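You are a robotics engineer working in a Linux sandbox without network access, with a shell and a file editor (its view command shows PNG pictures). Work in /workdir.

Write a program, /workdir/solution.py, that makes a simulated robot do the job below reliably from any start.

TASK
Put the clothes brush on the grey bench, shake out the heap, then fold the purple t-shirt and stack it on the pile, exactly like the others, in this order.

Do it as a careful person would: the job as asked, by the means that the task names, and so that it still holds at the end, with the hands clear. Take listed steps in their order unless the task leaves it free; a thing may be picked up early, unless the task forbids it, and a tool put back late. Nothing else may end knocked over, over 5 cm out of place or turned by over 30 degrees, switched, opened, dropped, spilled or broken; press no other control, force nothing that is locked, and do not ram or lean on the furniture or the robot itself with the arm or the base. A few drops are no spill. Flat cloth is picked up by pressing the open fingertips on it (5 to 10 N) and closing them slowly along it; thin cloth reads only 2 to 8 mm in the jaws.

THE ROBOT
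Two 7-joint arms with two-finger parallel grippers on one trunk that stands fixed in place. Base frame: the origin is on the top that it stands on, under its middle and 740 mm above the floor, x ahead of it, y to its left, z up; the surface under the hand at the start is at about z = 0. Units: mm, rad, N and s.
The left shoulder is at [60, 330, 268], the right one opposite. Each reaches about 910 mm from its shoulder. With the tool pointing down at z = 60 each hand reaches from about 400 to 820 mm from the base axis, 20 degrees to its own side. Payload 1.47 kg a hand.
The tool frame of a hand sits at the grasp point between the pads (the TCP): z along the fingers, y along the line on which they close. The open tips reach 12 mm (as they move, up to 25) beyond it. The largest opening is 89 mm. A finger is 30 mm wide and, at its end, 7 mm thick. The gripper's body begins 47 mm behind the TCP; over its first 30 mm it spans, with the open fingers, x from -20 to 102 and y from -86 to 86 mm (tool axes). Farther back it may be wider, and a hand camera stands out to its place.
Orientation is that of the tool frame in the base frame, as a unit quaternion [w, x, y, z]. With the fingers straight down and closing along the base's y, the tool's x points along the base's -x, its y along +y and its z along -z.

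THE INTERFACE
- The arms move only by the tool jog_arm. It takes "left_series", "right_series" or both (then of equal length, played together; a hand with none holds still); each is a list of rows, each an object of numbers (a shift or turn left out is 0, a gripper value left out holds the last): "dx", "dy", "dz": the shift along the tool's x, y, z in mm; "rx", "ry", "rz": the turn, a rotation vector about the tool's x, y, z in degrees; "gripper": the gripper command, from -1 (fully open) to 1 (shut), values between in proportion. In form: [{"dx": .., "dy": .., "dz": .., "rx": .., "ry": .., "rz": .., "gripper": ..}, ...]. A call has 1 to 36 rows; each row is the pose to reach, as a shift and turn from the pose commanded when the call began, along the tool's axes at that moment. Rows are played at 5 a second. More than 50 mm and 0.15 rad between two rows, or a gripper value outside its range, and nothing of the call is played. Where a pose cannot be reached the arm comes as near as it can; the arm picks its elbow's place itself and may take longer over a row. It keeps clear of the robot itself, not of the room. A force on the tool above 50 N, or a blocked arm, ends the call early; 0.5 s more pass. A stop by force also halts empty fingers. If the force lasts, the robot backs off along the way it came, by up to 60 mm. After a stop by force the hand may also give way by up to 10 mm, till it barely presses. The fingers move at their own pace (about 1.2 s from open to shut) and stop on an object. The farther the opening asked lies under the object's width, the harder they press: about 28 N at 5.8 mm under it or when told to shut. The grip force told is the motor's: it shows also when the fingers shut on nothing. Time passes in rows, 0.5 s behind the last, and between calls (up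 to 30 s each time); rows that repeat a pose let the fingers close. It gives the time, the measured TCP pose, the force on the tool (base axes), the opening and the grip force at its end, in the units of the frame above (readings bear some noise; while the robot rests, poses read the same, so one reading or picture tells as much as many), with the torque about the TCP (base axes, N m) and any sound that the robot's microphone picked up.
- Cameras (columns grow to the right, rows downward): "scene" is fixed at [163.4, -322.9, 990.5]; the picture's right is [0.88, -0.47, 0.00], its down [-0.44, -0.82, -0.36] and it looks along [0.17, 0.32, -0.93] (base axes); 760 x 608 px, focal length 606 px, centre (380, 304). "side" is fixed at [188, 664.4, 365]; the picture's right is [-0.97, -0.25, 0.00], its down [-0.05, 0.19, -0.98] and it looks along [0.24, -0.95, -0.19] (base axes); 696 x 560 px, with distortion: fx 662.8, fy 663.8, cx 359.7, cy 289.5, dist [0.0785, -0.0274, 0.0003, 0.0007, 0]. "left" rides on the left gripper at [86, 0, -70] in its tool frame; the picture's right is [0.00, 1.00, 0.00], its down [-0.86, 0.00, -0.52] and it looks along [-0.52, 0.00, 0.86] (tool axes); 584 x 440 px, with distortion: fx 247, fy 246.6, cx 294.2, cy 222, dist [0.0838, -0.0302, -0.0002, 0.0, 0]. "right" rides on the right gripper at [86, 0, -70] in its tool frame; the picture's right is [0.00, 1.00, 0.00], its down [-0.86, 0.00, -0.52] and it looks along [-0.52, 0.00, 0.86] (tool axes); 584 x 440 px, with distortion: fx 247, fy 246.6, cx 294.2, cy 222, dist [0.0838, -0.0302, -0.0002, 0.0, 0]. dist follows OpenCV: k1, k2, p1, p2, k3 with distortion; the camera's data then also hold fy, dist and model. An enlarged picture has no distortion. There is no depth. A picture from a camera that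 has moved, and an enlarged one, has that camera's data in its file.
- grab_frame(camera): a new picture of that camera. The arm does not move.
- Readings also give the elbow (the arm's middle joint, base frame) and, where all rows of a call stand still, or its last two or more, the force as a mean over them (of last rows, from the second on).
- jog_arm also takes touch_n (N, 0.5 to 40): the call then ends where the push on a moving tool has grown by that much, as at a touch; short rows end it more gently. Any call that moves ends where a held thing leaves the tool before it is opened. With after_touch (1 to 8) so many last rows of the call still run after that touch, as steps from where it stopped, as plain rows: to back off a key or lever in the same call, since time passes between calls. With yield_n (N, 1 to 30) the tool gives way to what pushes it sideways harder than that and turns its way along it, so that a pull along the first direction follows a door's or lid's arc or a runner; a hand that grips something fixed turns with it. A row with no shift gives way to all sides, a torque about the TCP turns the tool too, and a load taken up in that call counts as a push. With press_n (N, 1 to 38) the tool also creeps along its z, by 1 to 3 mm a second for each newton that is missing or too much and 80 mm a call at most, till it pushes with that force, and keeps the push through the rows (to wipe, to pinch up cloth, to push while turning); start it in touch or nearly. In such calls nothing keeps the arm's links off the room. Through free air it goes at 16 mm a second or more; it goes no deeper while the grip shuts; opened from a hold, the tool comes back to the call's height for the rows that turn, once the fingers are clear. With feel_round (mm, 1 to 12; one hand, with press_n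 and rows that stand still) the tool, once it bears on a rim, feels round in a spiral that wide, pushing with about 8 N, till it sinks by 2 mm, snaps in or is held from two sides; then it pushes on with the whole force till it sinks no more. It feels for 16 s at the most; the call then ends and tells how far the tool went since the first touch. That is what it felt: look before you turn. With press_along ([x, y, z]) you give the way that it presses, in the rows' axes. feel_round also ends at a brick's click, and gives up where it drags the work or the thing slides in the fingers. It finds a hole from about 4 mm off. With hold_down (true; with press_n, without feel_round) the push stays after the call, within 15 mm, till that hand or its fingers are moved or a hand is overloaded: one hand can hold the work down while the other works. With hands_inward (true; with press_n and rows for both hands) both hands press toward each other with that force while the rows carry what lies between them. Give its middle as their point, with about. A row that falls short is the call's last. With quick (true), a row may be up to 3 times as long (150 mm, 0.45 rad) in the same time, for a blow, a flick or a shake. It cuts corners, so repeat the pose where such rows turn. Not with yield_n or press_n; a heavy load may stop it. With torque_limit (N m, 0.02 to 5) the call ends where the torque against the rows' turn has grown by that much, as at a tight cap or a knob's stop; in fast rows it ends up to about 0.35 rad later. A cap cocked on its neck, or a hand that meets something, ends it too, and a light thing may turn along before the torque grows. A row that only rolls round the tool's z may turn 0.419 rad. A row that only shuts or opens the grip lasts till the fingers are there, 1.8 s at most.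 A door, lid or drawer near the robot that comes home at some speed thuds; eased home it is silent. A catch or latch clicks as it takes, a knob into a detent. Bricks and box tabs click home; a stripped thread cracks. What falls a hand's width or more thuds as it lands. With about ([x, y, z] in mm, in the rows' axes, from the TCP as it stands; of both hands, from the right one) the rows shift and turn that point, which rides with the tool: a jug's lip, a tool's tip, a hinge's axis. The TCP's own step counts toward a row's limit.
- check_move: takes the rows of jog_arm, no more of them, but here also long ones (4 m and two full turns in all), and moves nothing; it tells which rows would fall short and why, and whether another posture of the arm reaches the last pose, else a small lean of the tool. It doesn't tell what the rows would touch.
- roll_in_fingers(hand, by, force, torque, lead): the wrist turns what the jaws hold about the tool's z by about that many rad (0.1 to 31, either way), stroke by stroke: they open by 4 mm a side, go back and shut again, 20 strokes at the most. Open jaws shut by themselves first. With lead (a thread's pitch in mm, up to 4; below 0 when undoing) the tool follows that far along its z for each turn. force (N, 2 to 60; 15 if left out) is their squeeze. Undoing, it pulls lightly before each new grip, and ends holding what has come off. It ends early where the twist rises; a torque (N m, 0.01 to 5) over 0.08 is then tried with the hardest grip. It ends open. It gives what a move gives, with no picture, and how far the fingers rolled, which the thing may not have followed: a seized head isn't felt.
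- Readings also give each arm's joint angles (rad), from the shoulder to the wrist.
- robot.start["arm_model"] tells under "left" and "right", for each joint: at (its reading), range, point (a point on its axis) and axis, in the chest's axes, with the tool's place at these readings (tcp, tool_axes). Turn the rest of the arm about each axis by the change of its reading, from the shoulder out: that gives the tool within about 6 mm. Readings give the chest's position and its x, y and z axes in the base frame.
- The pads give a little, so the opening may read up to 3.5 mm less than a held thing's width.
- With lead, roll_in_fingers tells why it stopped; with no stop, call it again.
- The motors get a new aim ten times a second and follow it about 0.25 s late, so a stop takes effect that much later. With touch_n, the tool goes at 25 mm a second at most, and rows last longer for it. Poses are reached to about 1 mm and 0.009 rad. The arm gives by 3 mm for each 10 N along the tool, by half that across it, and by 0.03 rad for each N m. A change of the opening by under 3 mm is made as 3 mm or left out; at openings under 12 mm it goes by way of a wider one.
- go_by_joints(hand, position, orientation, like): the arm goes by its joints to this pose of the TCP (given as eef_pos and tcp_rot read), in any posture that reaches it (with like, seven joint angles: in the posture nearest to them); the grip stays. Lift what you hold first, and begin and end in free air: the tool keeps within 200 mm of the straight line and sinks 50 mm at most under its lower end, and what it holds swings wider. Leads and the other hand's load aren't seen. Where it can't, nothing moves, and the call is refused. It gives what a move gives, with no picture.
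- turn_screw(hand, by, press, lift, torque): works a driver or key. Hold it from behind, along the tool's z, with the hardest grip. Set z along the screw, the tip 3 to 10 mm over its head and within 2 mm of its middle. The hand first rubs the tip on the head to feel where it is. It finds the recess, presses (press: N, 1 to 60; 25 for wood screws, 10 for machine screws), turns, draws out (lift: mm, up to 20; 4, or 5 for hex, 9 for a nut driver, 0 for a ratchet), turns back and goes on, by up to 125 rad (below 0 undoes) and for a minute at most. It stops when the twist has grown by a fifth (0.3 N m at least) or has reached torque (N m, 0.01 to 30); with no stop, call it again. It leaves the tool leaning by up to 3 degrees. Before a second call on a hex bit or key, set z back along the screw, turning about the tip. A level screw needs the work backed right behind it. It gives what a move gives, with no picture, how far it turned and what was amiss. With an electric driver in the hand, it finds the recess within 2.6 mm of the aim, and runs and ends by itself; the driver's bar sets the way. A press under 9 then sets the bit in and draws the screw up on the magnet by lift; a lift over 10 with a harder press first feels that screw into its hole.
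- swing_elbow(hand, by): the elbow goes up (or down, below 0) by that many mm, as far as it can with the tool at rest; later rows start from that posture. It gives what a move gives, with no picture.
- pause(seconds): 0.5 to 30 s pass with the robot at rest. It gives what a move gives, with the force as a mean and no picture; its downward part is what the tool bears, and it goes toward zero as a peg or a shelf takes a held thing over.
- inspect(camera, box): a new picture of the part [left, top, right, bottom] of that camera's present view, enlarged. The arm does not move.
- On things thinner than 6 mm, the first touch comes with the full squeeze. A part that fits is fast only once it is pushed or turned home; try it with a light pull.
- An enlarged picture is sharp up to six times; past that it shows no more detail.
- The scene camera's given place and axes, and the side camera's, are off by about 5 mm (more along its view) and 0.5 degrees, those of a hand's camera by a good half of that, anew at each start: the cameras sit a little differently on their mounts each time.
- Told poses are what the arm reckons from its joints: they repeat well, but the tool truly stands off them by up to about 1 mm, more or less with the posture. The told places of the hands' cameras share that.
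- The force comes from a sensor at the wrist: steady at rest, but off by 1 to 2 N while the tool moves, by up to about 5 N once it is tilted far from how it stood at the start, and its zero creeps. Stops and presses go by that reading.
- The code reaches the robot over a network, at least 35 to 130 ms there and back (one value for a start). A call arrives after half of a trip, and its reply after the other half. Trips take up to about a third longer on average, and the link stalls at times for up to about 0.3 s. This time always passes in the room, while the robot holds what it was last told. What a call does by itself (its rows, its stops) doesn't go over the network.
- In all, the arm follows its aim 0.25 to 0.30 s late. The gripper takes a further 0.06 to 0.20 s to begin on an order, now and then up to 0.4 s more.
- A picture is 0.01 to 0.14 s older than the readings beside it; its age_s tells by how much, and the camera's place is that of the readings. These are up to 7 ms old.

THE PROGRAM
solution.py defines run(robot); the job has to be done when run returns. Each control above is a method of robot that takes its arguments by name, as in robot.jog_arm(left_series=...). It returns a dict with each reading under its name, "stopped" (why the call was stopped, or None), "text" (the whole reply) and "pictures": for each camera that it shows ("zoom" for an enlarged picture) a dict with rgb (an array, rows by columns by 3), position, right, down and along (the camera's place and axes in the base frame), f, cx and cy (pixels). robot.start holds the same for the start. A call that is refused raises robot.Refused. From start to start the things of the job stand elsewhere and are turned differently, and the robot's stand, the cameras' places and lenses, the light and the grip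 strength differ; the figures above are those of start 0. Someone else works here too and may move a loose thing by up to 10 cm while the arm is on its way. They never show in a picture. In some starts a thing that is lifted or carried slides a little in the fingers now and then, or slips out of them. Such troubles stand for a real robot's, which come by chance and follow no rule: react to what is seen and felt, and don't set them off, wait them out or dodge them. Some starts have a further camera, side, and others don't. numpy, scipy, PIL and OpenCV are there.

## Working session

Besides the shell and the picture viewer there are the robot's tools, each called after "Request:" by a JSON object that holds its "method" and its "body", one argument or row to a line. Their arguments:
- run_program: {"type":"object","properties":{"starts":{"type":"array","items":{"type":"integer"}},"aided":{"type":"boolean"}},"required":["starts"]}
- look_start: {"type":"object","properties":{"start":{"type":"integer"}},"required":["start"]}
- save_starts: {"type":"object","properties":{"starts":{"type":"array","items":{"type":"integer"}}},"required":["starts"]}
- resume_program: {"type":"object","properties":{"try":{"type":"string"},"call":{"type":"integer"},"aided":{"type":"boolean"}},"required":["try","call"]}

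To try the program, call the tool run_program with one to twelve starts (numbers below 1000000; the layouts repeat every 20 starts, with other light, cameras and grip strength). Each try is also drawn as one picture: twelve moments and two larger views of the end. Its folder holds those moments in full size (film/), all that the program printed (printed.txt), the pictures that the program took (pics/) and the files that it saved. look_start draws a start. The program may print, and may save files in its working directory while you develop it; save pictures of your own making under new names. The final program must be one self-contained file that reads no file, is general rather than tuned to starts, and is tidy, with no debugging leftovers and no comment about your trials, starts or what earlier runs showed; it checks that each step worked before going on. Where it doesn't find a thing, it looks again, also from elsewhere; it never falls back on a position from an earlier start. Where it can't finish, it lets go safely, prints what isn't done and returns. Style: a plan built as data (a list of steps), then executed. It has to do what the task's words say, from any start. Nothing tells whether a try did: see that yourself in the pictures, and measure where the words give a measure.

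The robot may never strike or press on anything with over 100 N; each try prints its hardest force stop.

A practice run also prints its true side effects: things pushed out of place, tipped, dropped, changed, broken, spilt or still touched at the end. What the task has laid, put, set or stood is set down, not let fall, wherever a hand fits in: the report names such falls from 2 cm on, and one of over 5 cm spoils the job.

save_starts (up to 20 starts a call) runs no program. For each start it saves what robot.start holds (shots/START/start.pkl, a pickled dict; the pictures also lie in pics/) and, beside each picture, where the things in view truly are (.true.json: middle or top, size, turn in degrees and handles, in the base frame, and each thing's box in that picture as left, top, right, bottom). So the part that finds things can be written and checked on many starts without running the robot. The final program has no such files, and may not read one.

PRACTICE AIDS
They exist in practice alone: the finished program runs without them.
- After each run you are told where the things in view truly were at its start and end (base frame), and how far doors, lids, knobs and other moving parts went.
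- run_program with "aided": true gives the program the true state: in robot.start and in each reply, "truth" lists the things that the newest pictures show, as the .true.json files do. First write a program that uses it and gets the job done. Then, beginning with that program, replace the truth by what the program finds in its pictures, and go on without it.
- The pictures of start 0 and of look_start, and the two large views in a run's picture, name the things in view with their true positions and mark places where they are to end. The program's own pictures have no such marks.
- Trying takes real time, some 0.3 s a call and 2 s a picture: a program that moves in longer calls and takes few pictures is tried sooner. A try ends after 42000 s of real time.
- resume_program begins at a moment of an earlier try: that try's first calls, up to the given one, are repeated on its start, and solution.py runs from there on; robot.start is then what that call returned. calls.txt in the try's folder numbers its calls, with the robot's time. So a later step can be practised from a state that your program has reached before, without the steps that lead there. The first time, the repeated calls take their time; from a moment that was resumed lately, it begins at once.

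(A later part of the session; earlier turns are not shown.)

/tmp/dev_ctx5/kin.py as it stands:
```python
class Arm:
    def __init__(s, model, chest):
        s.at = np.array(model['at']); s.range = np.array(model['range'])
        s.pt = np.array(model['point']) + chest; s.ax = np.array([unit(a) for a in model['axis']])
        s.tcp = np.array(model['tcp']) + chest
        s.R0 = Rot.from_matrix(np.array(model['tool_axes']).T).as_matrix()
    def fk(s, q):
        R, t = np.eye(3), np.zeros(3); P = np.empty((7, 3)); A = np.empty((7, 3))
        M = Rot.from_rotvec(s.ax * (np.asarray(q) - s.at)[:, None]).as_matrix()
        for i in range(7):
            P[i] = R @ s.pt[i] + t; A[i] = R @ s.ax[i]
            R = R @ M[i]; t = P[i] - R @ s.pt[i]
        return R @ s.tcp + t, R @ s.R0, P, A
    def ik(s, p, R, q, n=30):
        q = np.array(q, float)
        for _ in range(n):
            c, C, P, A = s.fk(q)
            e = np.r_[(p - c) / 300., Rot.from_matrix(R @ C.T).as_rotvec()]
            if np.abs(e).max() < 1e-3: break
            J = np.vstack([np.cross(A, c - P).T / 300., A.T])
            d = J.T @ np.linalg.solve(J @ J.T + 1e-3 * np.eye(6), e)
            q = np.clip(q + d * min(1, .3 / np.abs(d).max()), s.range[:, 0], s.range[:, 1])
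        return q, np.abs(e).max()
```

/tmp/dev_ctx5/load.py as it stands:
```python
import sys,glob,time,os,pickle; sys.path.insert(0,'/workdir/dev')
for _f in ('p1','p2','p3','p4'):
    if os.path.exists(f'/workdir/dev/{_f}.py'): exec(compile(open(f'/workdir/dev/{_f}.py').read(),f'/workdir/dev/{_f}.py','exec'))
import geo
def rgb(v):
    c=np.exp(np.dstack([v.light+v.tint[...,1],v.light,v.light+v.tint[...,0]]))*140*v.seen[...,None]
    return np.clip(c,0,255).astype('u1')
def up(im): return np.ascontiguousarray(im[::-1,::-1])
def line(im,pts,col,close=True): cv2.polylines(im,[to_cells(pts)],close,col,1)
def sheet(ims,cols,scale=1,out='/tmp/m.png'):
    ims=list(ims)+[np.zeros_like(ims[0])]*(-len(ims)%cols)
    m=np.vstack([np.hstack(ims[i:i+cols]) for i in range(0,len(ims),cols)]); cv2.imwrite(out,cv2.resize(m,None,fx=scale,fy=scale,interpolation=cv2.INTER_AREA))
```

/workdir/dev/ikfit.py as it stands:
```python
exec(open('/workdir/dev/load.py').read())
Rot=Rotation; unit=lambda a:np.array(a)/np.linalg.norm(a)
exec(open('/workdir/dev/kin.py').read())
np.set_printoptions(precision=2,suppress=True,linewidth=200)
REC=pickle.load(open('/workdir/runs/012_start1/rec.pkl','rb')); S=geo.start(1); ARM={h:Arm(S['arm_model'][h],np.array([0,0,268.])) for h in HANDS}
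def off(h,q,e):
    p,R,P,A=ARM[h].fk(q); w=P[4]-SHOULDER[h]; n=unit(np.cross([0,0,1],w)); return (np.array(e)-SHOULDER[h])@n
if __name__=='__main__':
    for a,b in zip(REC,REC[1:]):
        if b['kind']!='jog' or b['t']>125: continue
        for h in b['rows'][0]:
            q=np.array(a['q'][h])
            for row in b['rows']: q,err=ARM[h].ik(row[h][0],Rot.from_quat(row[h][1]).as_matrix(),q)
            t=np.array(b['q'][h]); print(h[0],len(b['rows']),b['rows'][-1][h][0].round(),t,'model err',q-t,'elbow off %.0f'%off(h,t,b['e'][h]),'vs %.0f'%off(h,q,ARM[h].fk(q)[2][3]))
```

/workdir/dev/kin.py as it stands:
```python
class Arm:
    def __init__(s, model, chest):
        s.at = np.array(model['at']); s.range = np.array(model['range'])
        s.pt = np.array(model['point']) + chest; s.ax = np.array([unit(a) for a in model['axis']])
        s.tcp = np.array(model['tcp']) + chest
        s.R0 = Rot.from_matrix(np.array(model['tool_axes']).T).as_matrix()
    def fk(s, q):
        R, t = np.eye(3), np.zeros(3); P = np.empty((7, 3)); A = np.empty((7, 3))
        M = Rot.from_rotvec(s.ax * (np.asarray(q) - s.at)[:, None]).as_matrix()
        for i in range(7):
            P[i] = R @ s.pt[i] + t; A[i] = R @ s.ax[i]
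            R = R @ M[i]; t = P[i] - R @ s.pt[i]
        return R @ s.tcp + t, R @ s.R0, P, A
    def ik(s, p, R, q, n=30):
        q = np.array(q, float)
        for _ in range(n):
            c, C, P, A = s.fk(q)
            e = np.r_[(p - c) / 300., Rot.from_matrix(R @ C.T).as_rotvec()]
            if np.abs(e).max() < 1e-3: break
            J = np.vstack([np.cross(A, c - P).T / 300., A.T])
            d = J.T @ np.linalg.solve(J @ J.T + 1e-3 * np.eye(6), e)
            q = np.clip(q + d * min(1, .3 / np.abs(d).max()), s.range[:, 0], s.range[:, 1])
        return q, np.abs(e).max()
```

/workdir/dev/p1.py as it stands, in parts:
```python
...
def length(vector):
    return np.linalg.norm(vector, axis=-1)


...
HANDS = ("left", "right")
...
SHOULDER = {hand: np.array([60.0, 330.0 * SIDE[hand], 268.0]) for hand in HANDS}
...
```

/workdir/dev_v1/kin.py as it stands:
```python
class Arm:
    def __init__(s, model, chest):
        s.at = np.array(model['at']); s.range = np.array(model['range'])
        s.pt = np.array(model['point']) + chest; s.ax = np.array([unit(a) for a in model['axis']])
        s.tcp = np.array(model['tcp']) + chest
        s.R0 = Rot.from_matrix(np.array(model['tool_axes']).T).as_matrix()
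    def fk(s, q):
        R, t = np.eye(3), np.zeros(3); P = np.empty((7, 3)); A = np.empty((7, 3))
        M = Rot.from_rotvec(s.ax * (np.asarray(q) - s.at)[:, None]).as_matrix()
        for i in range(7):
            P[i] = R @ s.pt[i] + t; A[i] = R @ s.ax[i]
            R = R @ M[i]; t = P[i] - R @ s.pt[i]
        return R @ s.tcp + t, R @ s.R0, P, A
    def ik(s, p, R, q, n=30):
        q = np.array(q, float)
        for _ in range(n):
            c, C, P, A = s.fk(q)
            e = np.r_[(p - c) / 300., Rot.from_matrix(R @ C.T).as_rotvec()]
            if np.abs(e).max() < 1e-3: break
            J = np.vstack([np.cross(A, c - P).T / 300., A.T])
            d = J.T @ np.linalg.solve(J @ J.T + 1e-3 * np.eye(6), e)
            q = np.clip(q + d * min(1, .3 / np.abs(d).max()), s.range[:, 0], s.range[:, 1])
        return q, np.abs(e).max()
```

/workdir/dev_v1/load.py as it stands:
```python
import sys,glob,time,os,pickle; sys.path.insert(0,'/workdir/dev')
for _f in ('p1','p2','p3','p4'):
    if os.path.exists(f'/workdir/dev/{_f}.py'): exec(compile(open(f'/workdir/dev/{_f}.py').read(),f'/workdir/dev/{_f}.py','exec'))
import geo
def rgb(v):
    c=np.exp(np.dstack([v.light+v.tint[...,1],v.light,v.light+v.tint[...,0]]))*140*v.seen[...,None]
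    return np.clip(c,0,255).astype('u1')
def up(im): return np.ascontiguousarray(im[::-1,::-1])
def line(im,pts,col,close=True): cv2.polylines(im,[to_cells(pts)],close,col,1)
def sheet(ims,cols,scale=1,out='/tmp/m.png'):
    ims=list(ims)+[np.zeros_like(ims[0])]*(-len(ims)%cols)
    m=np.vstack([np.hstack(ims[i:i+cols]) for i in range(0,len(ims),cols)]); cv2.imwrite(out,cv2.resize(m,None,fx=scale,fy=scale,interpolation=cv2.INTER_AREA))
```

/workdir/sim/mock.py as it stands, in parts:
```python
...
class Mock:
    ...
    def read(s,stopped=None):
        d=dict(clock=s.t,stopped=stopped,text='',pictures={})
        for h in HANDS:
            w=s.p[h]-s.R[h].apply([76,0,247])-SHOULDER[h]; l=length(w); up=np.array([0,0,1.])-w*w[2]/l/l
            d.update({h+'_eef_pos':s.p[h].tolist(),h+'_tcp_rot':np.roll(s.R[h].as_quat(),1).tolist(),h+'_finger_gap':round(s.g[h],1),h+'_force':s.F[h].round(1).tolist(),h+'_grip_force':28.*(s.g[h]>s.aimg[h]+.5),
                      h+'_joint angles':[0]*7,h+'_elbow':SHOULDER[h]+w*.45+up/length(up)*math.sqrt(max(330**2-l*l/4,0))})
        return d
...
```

```bash
cd /workdir
grep -h TEXT runs/011*/log.txt | python3 -c "
import sys,re,ast
sys.argv=['x']; __name__='x'
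exec(open('/workdir/dev/ikfit.py').read())
def pts(h,q):
    p,R,P,A=ARM[h].fk(q); w=P[4]; f=A[4]*np.sign(A[4]@(w-P[3])); k=w-f*((w-P[3])@f)
    return [SHOULDER[h]*[1,1,0],SHOULDER[h],P[2],P[3],k,w,p-R[:,2]*247,p-R[:,2]*100]
def dense(P): return np.vstack([np.linspace(a,b,10) for a,b in zip(P,P[1:])])
seen=set()
for l in sys.stdin:
    m=re.search(r'(\[[^\[]*\]) (\[[^\[]*\])\s*$',l); q=dict(zip(HANDS,map(ast.literal_eval,m.groups())))
    why=re.findall(r'(left|right) hand out of reach[^:]*: row \d+ \(row \d+: ([^;]*);',l); st=re.findall(r'blocked \([^)]*\)|hand on the other arm|leant on something',l)
    key=str(np.round(q['left'],1))+str(np.round(q['right'],1))
    if key in seen: continue
    seen.add(key); D={h:dense(pts(h,q[h])) for h in HANDS}; d=length(D['left'][:,None]-D['right'][None]); i,j=np.unravel_index(d.argmin(),d.shape)
    print(l[:7],why,st[:1],'armdist %.0f seg %.1f %.1f'%(d.min(),i/10,j/10))
    for h in HANDS:
        P=pts(h,q[h]); print('     ',h,np.array(q[h]),'d %.0f'%length(P[5]-P[1]),'elbow',P[3].round(),'knee',P[4].round(),'miny %.0f'%D[h][:,1].min(),'pole %.0f'%length(D[h][:,:2]).min(),'own %.0f'%length(D[h][40:,None]-D[h][None,:11]).min())
"
```

```text
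  88.0  [('left', 'the arm would meet the other arm'), ('left', 'the arm would meet the other arm')] [] armdist 78 seg 6.4 1.9
      left [ 0.19 -0.05  0.96  2.26  0.05  0.83  1.05] d 390 elbow [ 66. 285. 562.] knee [ 83. 240. 623.] miny -82 pole 179 own 337
      right [-2.42 -1.23  0.81  2.12  0.84  1.97 -0.92] d 425 elbow [ 283. -183.  400.] knee [ 342. -170.  448.] miny -560 pole 287 own 355
  89.0  [('left', 'the arm would meet the other arm'), ('left', 'the arm would meet the other arm')] [] armdist 78 seg 6.4 1.9
      left [ 0.19 -0.05  0.96  2.26  0.05  0.82  1.04] d 389 elbow [ 66. 285. 562.] knee [ 83. 240. 623.] miny -82 pole 180 own 336
      right [-2.42 -1.23  0.81  2.12  0.84  1.97 -0.92] d 425 elbow [ 283. -183.  400.] knee [ 342. -170.  449.] miny -561 pole 287 own 355
  91.4  [('left', 'the arm would meet the other arm'), ('left', 'the arm would meet the other arm')] [] armdist 72 seg 6.3 1.9
      left [ 0.19 -0.05  0.96  2.26  0.05  0.82  1.04] d 390 elbow [ 66. 285. 562.] knee [ 83. 241. 623.] miny -82 pole 180 own 337
      right [-2.39 -1.22  0.81  2.13  0.82  1.94 -0.9 ] d 423 elbow [ 277. -179.  404.] knee [ 336. -165.  453.] miny -559 pole 282 own 354
  93.6  [('left', 'the arm would meet the other arm'), ('left', 'the arm would meet the other arm')] [] armdist 71 seg 6.4 1.9
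      left [ 0.19 -0.06  0.96  2.24  0.07  0.85  1.03] d 394 elbow [ 65. 285. 562.] knee [ 81. 242. 624.] miny -83 pole 180 own 339
      right [-2.39 -1.21  0.82  2.12  0.82  1.94 -0.9 ] d 425 elbow [ 278. -180.  405.] knee [ 336. -166.  454.] miny -560 pole 283 own 355
 101.2  [] [] armdist 410 seg 6.9 0.5
      left [ 0.65  0.23  0.26  2.36 -0.12  0.55 -1.01] d 364 elbow [145. 248. 541.] knee [188. 198. 582.] miny -20 pole 265 own 322
      right [-0.36 -0.52 -0.3   2.2  -0.15  1.44  0.15] d 406 elbow [ -40. -309.  548.] knee [ -38. -324.  624.] miny -560 pole 289 own 346
 172.4  [] [] armdist 104 seg 5.9 6.2
      left [ 0.65  1.08  0.68  1.22 -1.17  1.09  1.55] d 595 elbow [261. 136. 370.] knee [314. 116. 423.] miny -254 pole 294 own 367
      right [ 0.32 -0.4   0.    3.14  0.4   0.38  0.02] d 139 elbow [  -3. -351.  558.] knee [  65. -328.  589.] miny -366 pole 332 own 130
 176.7  [('left', 'the arm would meet the other arm'), ('left', 'the arm would meet the other arm')] ['hand on the other arm'] armdist 92 seg 5.5 6.1
      left [ 0.85  1.23  0.61  0.84 -1.1   1.36  1.49] d 633 elbow [228.  91. 326.] knee [277.  80. 385.] miny -306 pole 245 own 351
      right [ 0.66 -0.43 -0.5   3.15 -0.03  0.35  0.11] d 136 elbow [  12. -399.  554.] knee [  84. -390.  581.] miny -404 pole 335 own 127
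 189.7  [] [] armdist 105 seg 5.9 6.1
      left [ 0.84  0.98  0.33  1.24 -0.85  0.94  1.46] d 593 elbow [228. 116. 389.] knee [266.  86. 450.] miny -255 pole 256 own 367
      right [ 0.67 -0.44 -0.61  3.15 -0.27  0.36  0.43] d 137 elbow [  11. -407.  552.] knee [  84. -406.  578.] miny -407 pole 335 own 129
 194.0  [] [] armdist 107 seg 5.7 6.2
      left [ 0.98  1.23  0.27  0.76 -0.79  1.33  1.28] d 639 elbow [211.  78. 318.] knee [241.  60. 387.] miny -305 pole 225 own 346
      right [ 0.74 -0.47 -0.82  3.15 -0.17  0.3   0.2 ] d 137 elbow [  12. -426.  546.] knee [  85. -436.  569.] miny -436 pole 335 own 128
 156.5  [('right', "the arm would meet the robot's body")] [] armdist 183 seg 4.8 5.9
      left [ 0.95  0.89  0.01  1.26 -0.19  1.26  1.04] d 591 elbow [210. 117. 412.] knee [235.  83. 477.] miny -216 pole 240 own 368
      right [ 0.62 -0.31  0.34  3.07  1.21  0.29 -0.2 ] d 160 elbow [  15. -341.  562.] knee [  55. -281.  590.] miny -383 pole 252 own 151
 161.8  [('right', "the arm would meet the robot's body")] [] armdist 194 seg 4.9 5.9
      left [ 0.95  0.83  0.01  1.23 -0.19  1.34  1.03] d 594 elbow [205. 125. 428.] knee [226.  95. 496.] miny -215 pole 240 own 367
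      right [ 0.62 -0.31  0.33  3.07  1.21  0.3  -0.2 ] d 160 elbow [  15. -341.  562.] knee [  55. -282.  590.] miny -383 pole 253 own 151
 164.2  [('right', "the arm would meet the robot's body")] [] armdist 209 seg 4.9 5.9
      left [ 0.96  0.79  0.01  1.19 -0.19  1.42  1.02] d 599 elbow [200. 130. 438.] knee [218. 105. 509.] miny -215 pole 239 own 366
      right [ 0.62 -0.31  0.33  3.07  1.21  0.3  -0.2 ] d 160 elbow [  15. -341.  562.] knee [  55. -282.  590.] miny -383 pole 253 own 151
 165.7  [('right', "the arm would meet the robot's body")] [] armdist 215 seg 6.7 5.9
      left [ 0.96  0.75  0.01  1.13 -0.18  1.51  1.  ] d 607 elbow [197. 135. 446.] knee [211. 116. 519.] miny -214 pole 239 own 363
      right [ 0.63 -0.31  0.34  3.07  1.21  0.29 -0.21] d 159 elbow [  15. -342.  562.] knee [  55. -281.  590.] miny -383 pole 252 own 150
 166.6  [('right', "the arm would meet the robot's body")] [] armdist 217 seg 6.9 5.9
      left [ 0.96  0.75  0.01  1.03 -0.18  1.62  0.98] d 618 elbow [196. 134. 446.] knee [206. 121. 522.] miny -215 pole 238 own 360
      right [ 0.63 -0.31  0.34  3.07  1.21  0.29 -0.21] d 159 elbow [  15. -342.  562.] knee [  55. -281.  590.] miny -383 pole 252 own 150
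 168.4  [('right', "the arm would meet the robot's body")] [] armdist 225 seg 6.9 5.9
      left [ 0.96  0.78  0.01  0.86 -0.18  1.76  0.96] d 632 elbow [198. 130. 440.] knee [202. 126. 517.] miny -215 pole 237 own 352
      right [ 0.62 -0.31  0.34  3.07  1.19  0.3  -0.18] d 160 elbow [  15. -341.  562.] knee [  55. -281.  590.] miny -383 pole 253 own 151
 169.3  [('right', "the arm would meet the robot's body")] [] armdist 238 seg 6.9 5.9
      left [ 0.97  0.87  0.    0.58 -0.18  1.94  0.93] d 646 elbow [206. 117. 416.] knee [201. 124. 493.] miny -215 pole 236 own 336
      right [ 0.62 -0.31  0.33  3.07  1.19  0.3  -0.19] d 160 elbow [  15. -341.  562.] knee [  55. -281.  590.] miny -382 pole 254 own 152
 170.6  [('left', 'the arm is stretched'), ('right', "the arm would meet the robot's body"), ('left', 'the arm is stretched')] [] armdist 243 seg 6.9 5.9
      left [ 0.98  1.02 -0.02  0.28 -0.17  2.09  0.9 ] d 648 elbow [216. 101. 377.] knee [203. 117. 452.] miny -212 pole 234 own 315
      right [ 0.62 -0.31  0.33  3.07  1.19  0.3  -0.19] d 160 elbow [  15. -341.  562.] knee [  55. -281.  590.] miny -382 pole 254 own 152
 171.5  [('right', "the arm would meet the robot's body")] [] armdist 238 seg 6.9 5.9
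      left [ 0.92  0.7   0.1   0.85 -0.24  1.78  0.98] d 632 elbow [194. 144. 458.] knee [198. 148. 535.] miny -201 pole 242 own 352
      right [ 0.6  -0.35  0.34  3.08  1.14  0.33 -0.15] d 157 elbow [   5. -346.  560.] knee [  46. -287.  590.] miny -387 pole 256 own 148
 175.8  [('right', "the arm would meet the robot's body")] [] armdist 529 seg 0.4 6.9
      left [ 0.14 -0.73 -0.71  2.19 -0.45  1.55  0.46] d 409 elbow [-100.  386.  513.] knee [-112.  417.  583.] miny 330 pole 335 own 347
      right [ 0.61 -0.35  0.34  3.08  1.15  0.33 -0.16] d 157 elbow [   5. -347.  560.] knee [  46. -287.  590.] miny -387 pole 256 own 148
 125.4  [] [] armdist 638 seg 1.9 1.9
      left [-0.33 -0.18 -0.95  0.95 -0.31  1.56  0.13] d 625 elbow [ 25. 363. 562.] knee [  2. 317. 619.] miny 313 pole 313 own 356
      right [-0.1  -0.58 -0.48  2.19 -0.26  1.48  0.28] d 407 elbow [ -64. -342.  539.] knee [ -67. -363.  613.] miny -560 pole 322 own 346
  79.8  [] ['leant on something'] armdist 311 seg 4.5 6.3
      left [-0.52 -0.29 -0.21  2.09 -0.09  0.95 -0.7 ] d 431 elbow [ 24. 323. 563.] knee [ 35. 338. 639.] miny 289 pole 289 own 358
      right [ 1.27  0.5  -0.31  1.14  0.18  1.14  0.98] d 605 elbow [ 129. -159.  501.] knee [ 122. -149.  578.] miny -330 pole 185 own 364
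 162.2  [('right', 'the arm would meet the other arm')] [] armdist 85 seg 4.6 5.9
      left [ 0.19 -0.15  0.13  2.43  0.02  0.85  0.36] d 345 elbow [ 67. 322. 566.] knee [115. 305. 624.] miny 205 pole 326 own 308
      right [ 0.73  0.34  0.62  1.75 -0.21  1.12  1.35] d 507 elbow [ 143. -216.  530.] knee [ 165. -186.  598.] miny -330 pole 193 own 375
 172.9  [('left', 'joint 4 at its end (1 is at the shoulder)'), ('left', 'joint 4 at its end (1 is at the shoulder)')] ['blocked (forearm on something outside)'] armdist 660 seg 0.0 0.0
      left [ 0.77 -1.96 -1.5   3.16 -1.48  1.97  2.37] d 132 elbow [-100.  557.  160.] knee [-46. 613. 166.] miny 330 pole 335 own 124
      right [ 0.16 -0.7  -0.61  2.21 -0.38  1.54  0.41] d 402 elbow [ -90. -384.  519.] knee [ -97. -413.  591.] miny -545 pole 335 own 344
```

```bash
cd /workdir && ls dev sim && wc -l dev/p*.py dev/dbg.py sim/*.py
```

```text
dev:
dbg.py
e1.py
e2.py
e3.py
e4.py
e5.py
e6.py
e7.py
e8.py
ed.py
geo.py
ikfit.py
kin.py
lib0.py
load.py
mk.sh
mont.py
p1.py
p2.py
p3.py
p4.py

sim:
cloth.py
film.py
film3.py
heap0_23.npy
heap10_23.npy
heap11_23.npy
heap12_23.npy
heap13_23.npy
heap14_23.npy
heap15_23.npy
heap16_23.npy
heap17_23.npy
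heap18_23.npy
heap19_23.npy
heap1_23.npy
heap2_23.npy
heap3_23.npy
heap4_23.npy
heap5_23.npy
heap6_23.npy
heap7_23.npy
heap8_23.npy
heap9_23.npy
jit.py
lab.py
mock.py
par.sh
x1.py
x2.py
x3.py
x4.py
x5.py
x6.py
x7.py
x8.py
   318 dev/p1.py
   182 dev/p2.py
   239 dev/p3.py
   632 dev/p4.py
   110 dev/dbg.py
   184 sim/cloth.py
     3 sim/film.py
     3 sim/film3.py
   135 sim/jit.py
    47 sim/lab.py
   232 sim/mock.py
     9 sim/x1.py
    14 sim/x2.py
    25 sim/x3.py
    12 sim/x4.py
    20 sim/x5.py
    27 sim/x6.py
     8 sim/x7.py
     9 sim/x8.py
  2209 total
```

```bash
cd /workdir && cat dev/p1.py
```

```text
"""Put the clothes brush on the bench, shake out the purple t-shirt, fold it and stack it on the pile.

All lengths are mm and all angles degrees, in the robot's base frame.
"""
import contextlib
import itertools
import math
from dataclasses import dataclass

import cv2
import numpy as np
from scipy.spatial import cKDTree
from scipy.spatial.transform import Rotation, Slerp


class Trouble(Exception):
    """A step did not work."""


# ---------------------------------------------------------------- plane geometry

def direction(angle):
    return np.array([math.cos(math.radians(angle)), math.sin(math.radians(angle))])


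def bearing(vector):
    vector = np.asarray(vector)
    return np.degrees(np.arctan2(vector[..., 1], vector[..., 0]))


def length(vector):
    return np.linalg.norm(vector, axis=-1)


def wrap(angle, about=0.0, period=360.0):
    return about + (angle - about + period / 2) % period - period / 2


def turned(points, angle):
    c, s = direction(angle)
    return np.asarray(points) @ np.array([[c, s], [-s, c]])


@dataclass
class Box:
    """A rectangle seen from above; size[0] is measured along its angle."""
    middle: np.ndarray
    size: tuple
    angle: float

    def at(self, along, across=0.0):
        return self.middle + turned([along, across], self.angle)

    def local(self, points):
        return turned(np.asarray(points) - self.middle, -self.angle)

    def corners(self):
        return np.array([self.at(a * self.size[0] / 2, b * self.size[1] / 2)
                         for a, b in ((1, 1), (1, -1), (-1, -1), (-1, 1))])

    def distance(self, points):
        """How far points lie outside the rectangle; below zero inside it."""
        beyond = np.abs(self.local(points)) - np.array(self.size) / 2
        return length(np.maximum(beyond, 0)) + np.minimum(beyond.max(axis=-1), 0)


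# ---------------------------------------------------------------- the arms and the room
# A pose is [x, y, z, heading, lean, tilt, slant, opening] of the point between the fingertips. The
# heading is the side on which the hand camera stands, so the jaws close across it. The lean tips the
# fingers away from the shoulder, which lengthens the reach and draws the camera back from the wall.
# The tilt tips them toward the heading. The slant tips them to its left, and so lowers the right one.

HANDS = ("left", "right")
SIDE = {"left": 1, "right": -1}
SHOULDER = {hand: np.array([60.0, 330.0 * SIDE[hand], 268.0]) for hand in HANDS}
FOOT_RADIUS, FOOT_HEIGHT = 72.0, 330.0
TIP = 22.0                      # fingertips beyond the TCP
FINGER = 7.0                    # thick, at its end
FINGER_REACH = ([15, 30, 45, 60, 75, 89], [24.7, 24.6, 23.1, 20.6, 16.9, 12.0])     # opening, tips beyond the TCP
WIDE_OPEN = 89.0
UPRIGHT = {"tilt": 0, "slant": 0}
WRIST_BACK, WRIST_IN, WRIST_REACH = 269.0, 76.0, 632.0
ROLL_RANGE = 150.0              # heading to either side of the arm's own direction
HULL = np.array([               # balls around the hand: tool x, y, z from the fingertips, and radius
    [0, 0, -20, 18], [0, 58, -85, 30], [0, -58, -85, 30], [86, 0, -92, 27], [0, 0, -160, 52], [0, 0, -285, 62]])
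FINGERS_DOWN = Rotation.from_euler("x", 180, degrees=True)
BENCH_SIZE = (780.0, 1380.0)
SHELF_DEPTH, SHELF_HEIGHT = 315.0, 690.0
FAST, STEADY, SLOW = 110.0, 48.0, 25.0      # mm a row
JAW_STEP = 11.0                             # mm of opening a row


def outward(hand, position):
    return bearing(np.asarray(position)[..., :2] - SHOULDER[hand][:2])


def orientation(hand, poses):
    out = outward(hand, poses)
    angles = np.stack([out, -poses[..., 4], poses[..., 3] - out], axis=-1)
    return Rotation.from_euler("ZYZ", angles, degrees=True) * FINGERS_DOWN * tipped(poses[..., 5:7])


def tipped(tilt_and_slant):
    return Rotation.from_euler("XY", np.asarray(tilt_and_slant)[..., ::-1], degrees=True)


def heading_along(hand, position, axis):
    """Of the two headings along an axis, the one that rolls the wrist less."""
    return float(wrap(axis, outward(hand, position) + 10, 180))


@dataclass
class Room:
    """The edges of the bench. Walls stand behind it and to its right, and a shelf hangs over it."""
    near: float
    back: float
    right: float
    left: float

    def margin(self, hand, poses):
        """The least of what is left of the arm's reach and of the hand's distance from the room."""
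        turns = orientation(hand, poses)
        arm = turns.inv().apply(poses[:, :3] - SHOULDER[hand])
        stretch = np.hypot(length(arm[:, :2]) - WRIST_IN, arm[:, 2] - WRIST_BACK)
        x, y, z = (poses[:, :3, None] + turns.as_matrix() @ HULL[:, :3].T).transpose(1, 0, 2)
        shelf = np.maximum(self.back - SHELF_DEPTH - x, SHELF_HEIGHT - z)
        other_foot = np.sqrt((x - SHOULDER[hand][0]) ** 2 + (y + SHOULDER[hand][1]) ** 2 + np.maximum(z - FOOT_HEIGHT, 0) ** 2)
        clear = np.minimum.reduce([self.back - 8 - x, y - self.right - 8, shelf, other_foot - FOOT_RADIUS]) - HULL[:, 3]
        return np.minimum(WRIST_REACH - stretch, clear.min(axis=1))

    def lean(self, hand, poses):
        """For each pose the least lean that fits, its own at least, and the margin there."""
        poses = np.atleast_2d(np.asarray(poses, float))
        leans = np.arange(0.0, 91.0, 2.0)
        trial = np.repeat(poses, len(leans), axis=0)
        trial[:, 4] = np.maximum(trial[:, 4], np.tile(leans, len(poses)))
        margin = self.margin(hand, trial).reshape(len(poses), -1)
        best = np.argmax(np.minimum(margin, 0), axis=1)
        return np.maximum(poses[:, 4], leans[best]), margin[np.arange(len(poses)), best]

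    def strain(self, hand, place, heading, z=5.0):
        """How awkward it is to set both fingertips down at a place; infinite where they can't be."""
        lean, margin = (value[0] for value in self.lean(hand, [*place, z, heading, 0, 0, 0]))
        roll = wrap(heading - outward(hand, place))
        slant = abs(lean * math.sin(math.radians(roll)))
        crowded = (length(place - SHOULDER[hand][:2]) < 192 or length(place) < 130
                   or min(length(place - SHOULDER[other][:2]) for other in HANDS) < 160)
        if margin < 0 or crowded or lean > 44 or slant > 9 or abs(roll) > ROLL_RANGE:
            return math.inf
        return lean + 2 * slant


def changed(values, names, change):
    """A copy of a vector with the named entries of a waypoint put in."""
    values = values.copy()
    for name, index in names.items():
        if name in change:
            values[index] = change[name]
    return values


class Arms:
    """Moves the hands through waypoints. A waypoint is a dict of the values that change."""
    POSE = {"place": slice(0, 2), "z": 2, "heading": 3, "lean": 4, "tilt": 5, "slant": 6, "opening": 7}
    BAR = {"place": slice(0, 2), "z": slice(2, 4), "angle": 4, "width": 5, "slant": 6, "opening": 7}

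    def __init__(self, robot):
        self.robot = robot
        self.now = robot.start
        self.room = None
        self.opening = dict.fromkeys(HANDS, WIDE_OPEN)
        self.tilt_and_slant = dict.fromkeys(HANDS, (0.0, 0.0))
        self.holding = set()

    def tcp(self, hand):
        w, x, y, z = self.now[hand + "_tcp_rot"]
        return np.array(self.now[hand + "_eef_pos"], float), Rotation.from_quat([x, y, z, w])

    def gap(self, hand):
        return self.now[hand + "_finger_gap"]

    def pose(self, hand):
        position, turn = self.tcp(hand)
        tip = position + turn.apply([0, 0, TIP])
        turn = turn * tipped(self.tilt_and_slant[hand]).inv()
        fingers, out = turn.apply([0, 0, 1]), outward(hand, tip)
        lean = math.degrees(math.atan2(fingers[:2] @ direction(out), -fingers[2]))
        upright = Rotation.from_euler("YZ", [lean, -out], degrees=True) * turn
        heading = out + bearing(upright.apply([1, 0, 0]))
        return np.array([*tip, heading, lean, *self.tilt_and_slant[hand], self.opening[hand]])

    def bar(self):
        """Both hands as the ends of a bar: middle, both heights, angle from right to left, width, slant, opening."""
        left, right = self.pose("left"), self.pose("right")
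        span = left[:3] - right[:3]
        return np.array([*(left[:2] + right[:2]) / 2, left[2], right[2], wrap(bearing(span), 90), length(span), *left[6:]])

    def unwind(self, hand, pose):
        """Go to a pose with the elbow up and the wrist in the middle of its range."""
        pose = np.array(pose, float)
        turn = orientation(hand, pose)
        self.now = self.robot.go_by_joints(
            hand=hand, position=(pose[:3] - turn.apply([0, 0, TIP])).tolist(),
            orientation=np.roll(turn.as_quat(), 1).tolist(),
            like=[math.radians(outward(hand, pose)), -0.2, 0, 1.9, 0, 1.4, 0])

    def keep_elbow_up(self, hand):
        """The elbow creeps sideways from move to move, and would meet the wall in the end."""
        if abs(self.now[hand + "_joint angles"][2]) > 0.7:
            self.unwind(hand, self.pose(hand))

    def move(self, paths, speed=FAST, **options):
        """Play a list of waypoints for each hand named in paths."""
        here = {hand: self.pose(hand) for hand in paths}
        legs = []
        for step in itertools.zip_longest(*paths.values(), fillvalue={}):
            goal = {hand: changed(here[hand], self.POSE, {"lean": 0, **change}) for hand, change in zip(paths, step)}
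            for hand, pose in goal.items():
                pose[3] = wrap(pose[3], outward(hand, pose))
            legs.append(({hand: np.linspace(here[hand], goal[hand], 24) for hand in paths},
                         min(change.get("speed", speed) for change in step)))
            here = goal
        return self.play(legs, **options)

    def carry(self, path, speed=STEADY, **options):
        """Play waypoints of the bar between the hands; the hands turn with it."""
        first = here = self.bar()
        start = {hand: self.pose(hand) for hand in HANDS}
        legs = []
        for change in path:
            goal = changed(here, self.BAR, change)
            bars = np.linspace(here, goal, 24)
            level = np.sqrt(np.maximum(bars[:, 5] ** 2 - (bars[:, 2] - bars[:, 3]) ** 2, 1))
            half = np.array([direction(angle) for angle in bars[:, 4]]) * level[:, None] / 2
            leg = {}
            for index, hand in enumerate(HANDS):
                place = bars[:, :2] + SIDE[hand] * half
                out = outward(hand, place)
                heading = np.clip(start[hand][3] + bars[:, 4] - first[4], out - ROLL_RANGE, out + ROLL_RANGE)
                lean = np.linspace(0 if legs else start[hand][4], 0, len(bars))
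                leg[hand] = np.column_stack([place, bars[:, 2 + index], heading, lean, np.full(len(bars), start[hand][5]), bars[:, 6:]])
            legs.append((leg, change.get("speed", speed)))
            here = goal
        return self.play(legs, **options)

    def rows(self, legs):
        """Cut legs, each a dense run of poses with a speed, into rows of TCP position, turn and opening."""
        last = {hand: (*self.tcp(hand), self.opening[hand]) for hand in legs[0][0]}
        rows = []
        for leg, speed in legs:
            tracks, cost = {}, 1e-4
            for hand, poses in leg.items():
                poses = poses.copy()
                poses[:, 4] = self.room.lean(hand, poses)[0]
                turns = Rotation.concatenate([last[hand][1], orientation(hand, poses[1:])])
                positions = np.vstack([last[hand][0], poses[1:, :3] - turns[1:].apply([0, 0, TIP])])
                swing = (turns[:-1].inv() * turns[1:]).magnitude() / (0.3 if speed > STEADY else 0.135)
                cost = np.maximum(cost, np.maximum(length(np.diff(positions, axis=0)) / speed, swing))
                tracks[hand] = positions, turns, last[hand][2], poses[-1, 7]
            spent = np.concatenate([[0], np.cumsum(cost)])
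            count = math.ceil(max(spent[-1], *(abs(goal - start) / JAW_STEP - 0.5 for *_, start, goal in tracks.values())))
            for number, mark in enumerate(np.linspace(0, spent[-1], count + 1)[1:], 1):
                for hand, (positions, turns, start, goal) in tracks.items():
                    done = JAW_STEP * (number + 0.5) >= abs(goal - start)
                    last[hand] = (np.array([np.interp(mark, spent, axis) for axis in positions.T]), Slerp(spent, turns)(mark),
                                  goal if done else start + math.copysign(JAW_STEP * (number + 0.2), goal - start))
                rows.append(dict(last))
        return rows

    def send(self, rows, options):
        series = {}
        for hand in rows[0]:
            origin, turn = self.tcp(hand)
            series[hand + "_series"] = [
                dict(zip(("dx", "dy", "dz", "rx", "ry", "rz", "gripper"),
                         map(float, [*turn.inv().apply(position - origin), *(turn.inv() * goal).as_rotvec(degrees=True),
                                     1 - 2 * opening / WIDE_OPEN])))
                for position, goal, opening in (row[hand] for row in rows)]
        self.now = self.robot.jog_arm(**series, **options)

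    def play(self, legs, **options):
        """Run the legs and check the outcome. Returns whether a wanted touch ended them early."""
        rows = self.rows(legs)
        if max(speed for _, speed in legs) > STEADY:
            options["quick"] = True
        for hand, (_, _, opening) in rows[-1].items():
            self.opening[hand], self.tilt_and_slant[hand] = opening, legs[-1][0][hand][-1, 5:7]
            if opening > 0:
                self.holding.discard(hand)
        for _ in range(len(rows) // 35 + 7):
            self.send(rows[:36], options)
            why = self.now["stopped"]
            if any(self.gap(hand) < 0.8 for hand in self.holding):
                raise Trouble("what was held slipped out of the fingers")
            if why and "left the tool" not in why:
                if "touch_n" in options:
                    return True
                raise Trouble(f"the arm was stopped: {why}")
            rows = [] if "press_n" in options else self.left_over(rows, bool(why))
            if not rows:
                return False
        raise Trouble("a hand does not get to its place")

    def left_over(self, rows, stopped):
        """The rows still to be played after a call. If one fell short, those after it are shifted by as much."""
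        offsets = np.array([[self.tcp(hand)[0] - row[hand][0] for hand in row] for row in rows[:36]])
        away = length(offsets).max(axis=1)
        if away[-1] < 8 and not stopped:
            return rows[35:] if len(rows) > 36 else []
        index = int(np.argmin(away))
        if stopped:
            return rows[index:]
        index = max(index, min(1, len(away) - 1))
        if away[index] > 60:
            raise Trouble("a hand does not get to its place")
        return [{hand: (position + offset, turn, opening) for (hand, (position, turn, opening)), offset in zip(row.items(), offsets[index])}
                for row in rows[index:]]
```

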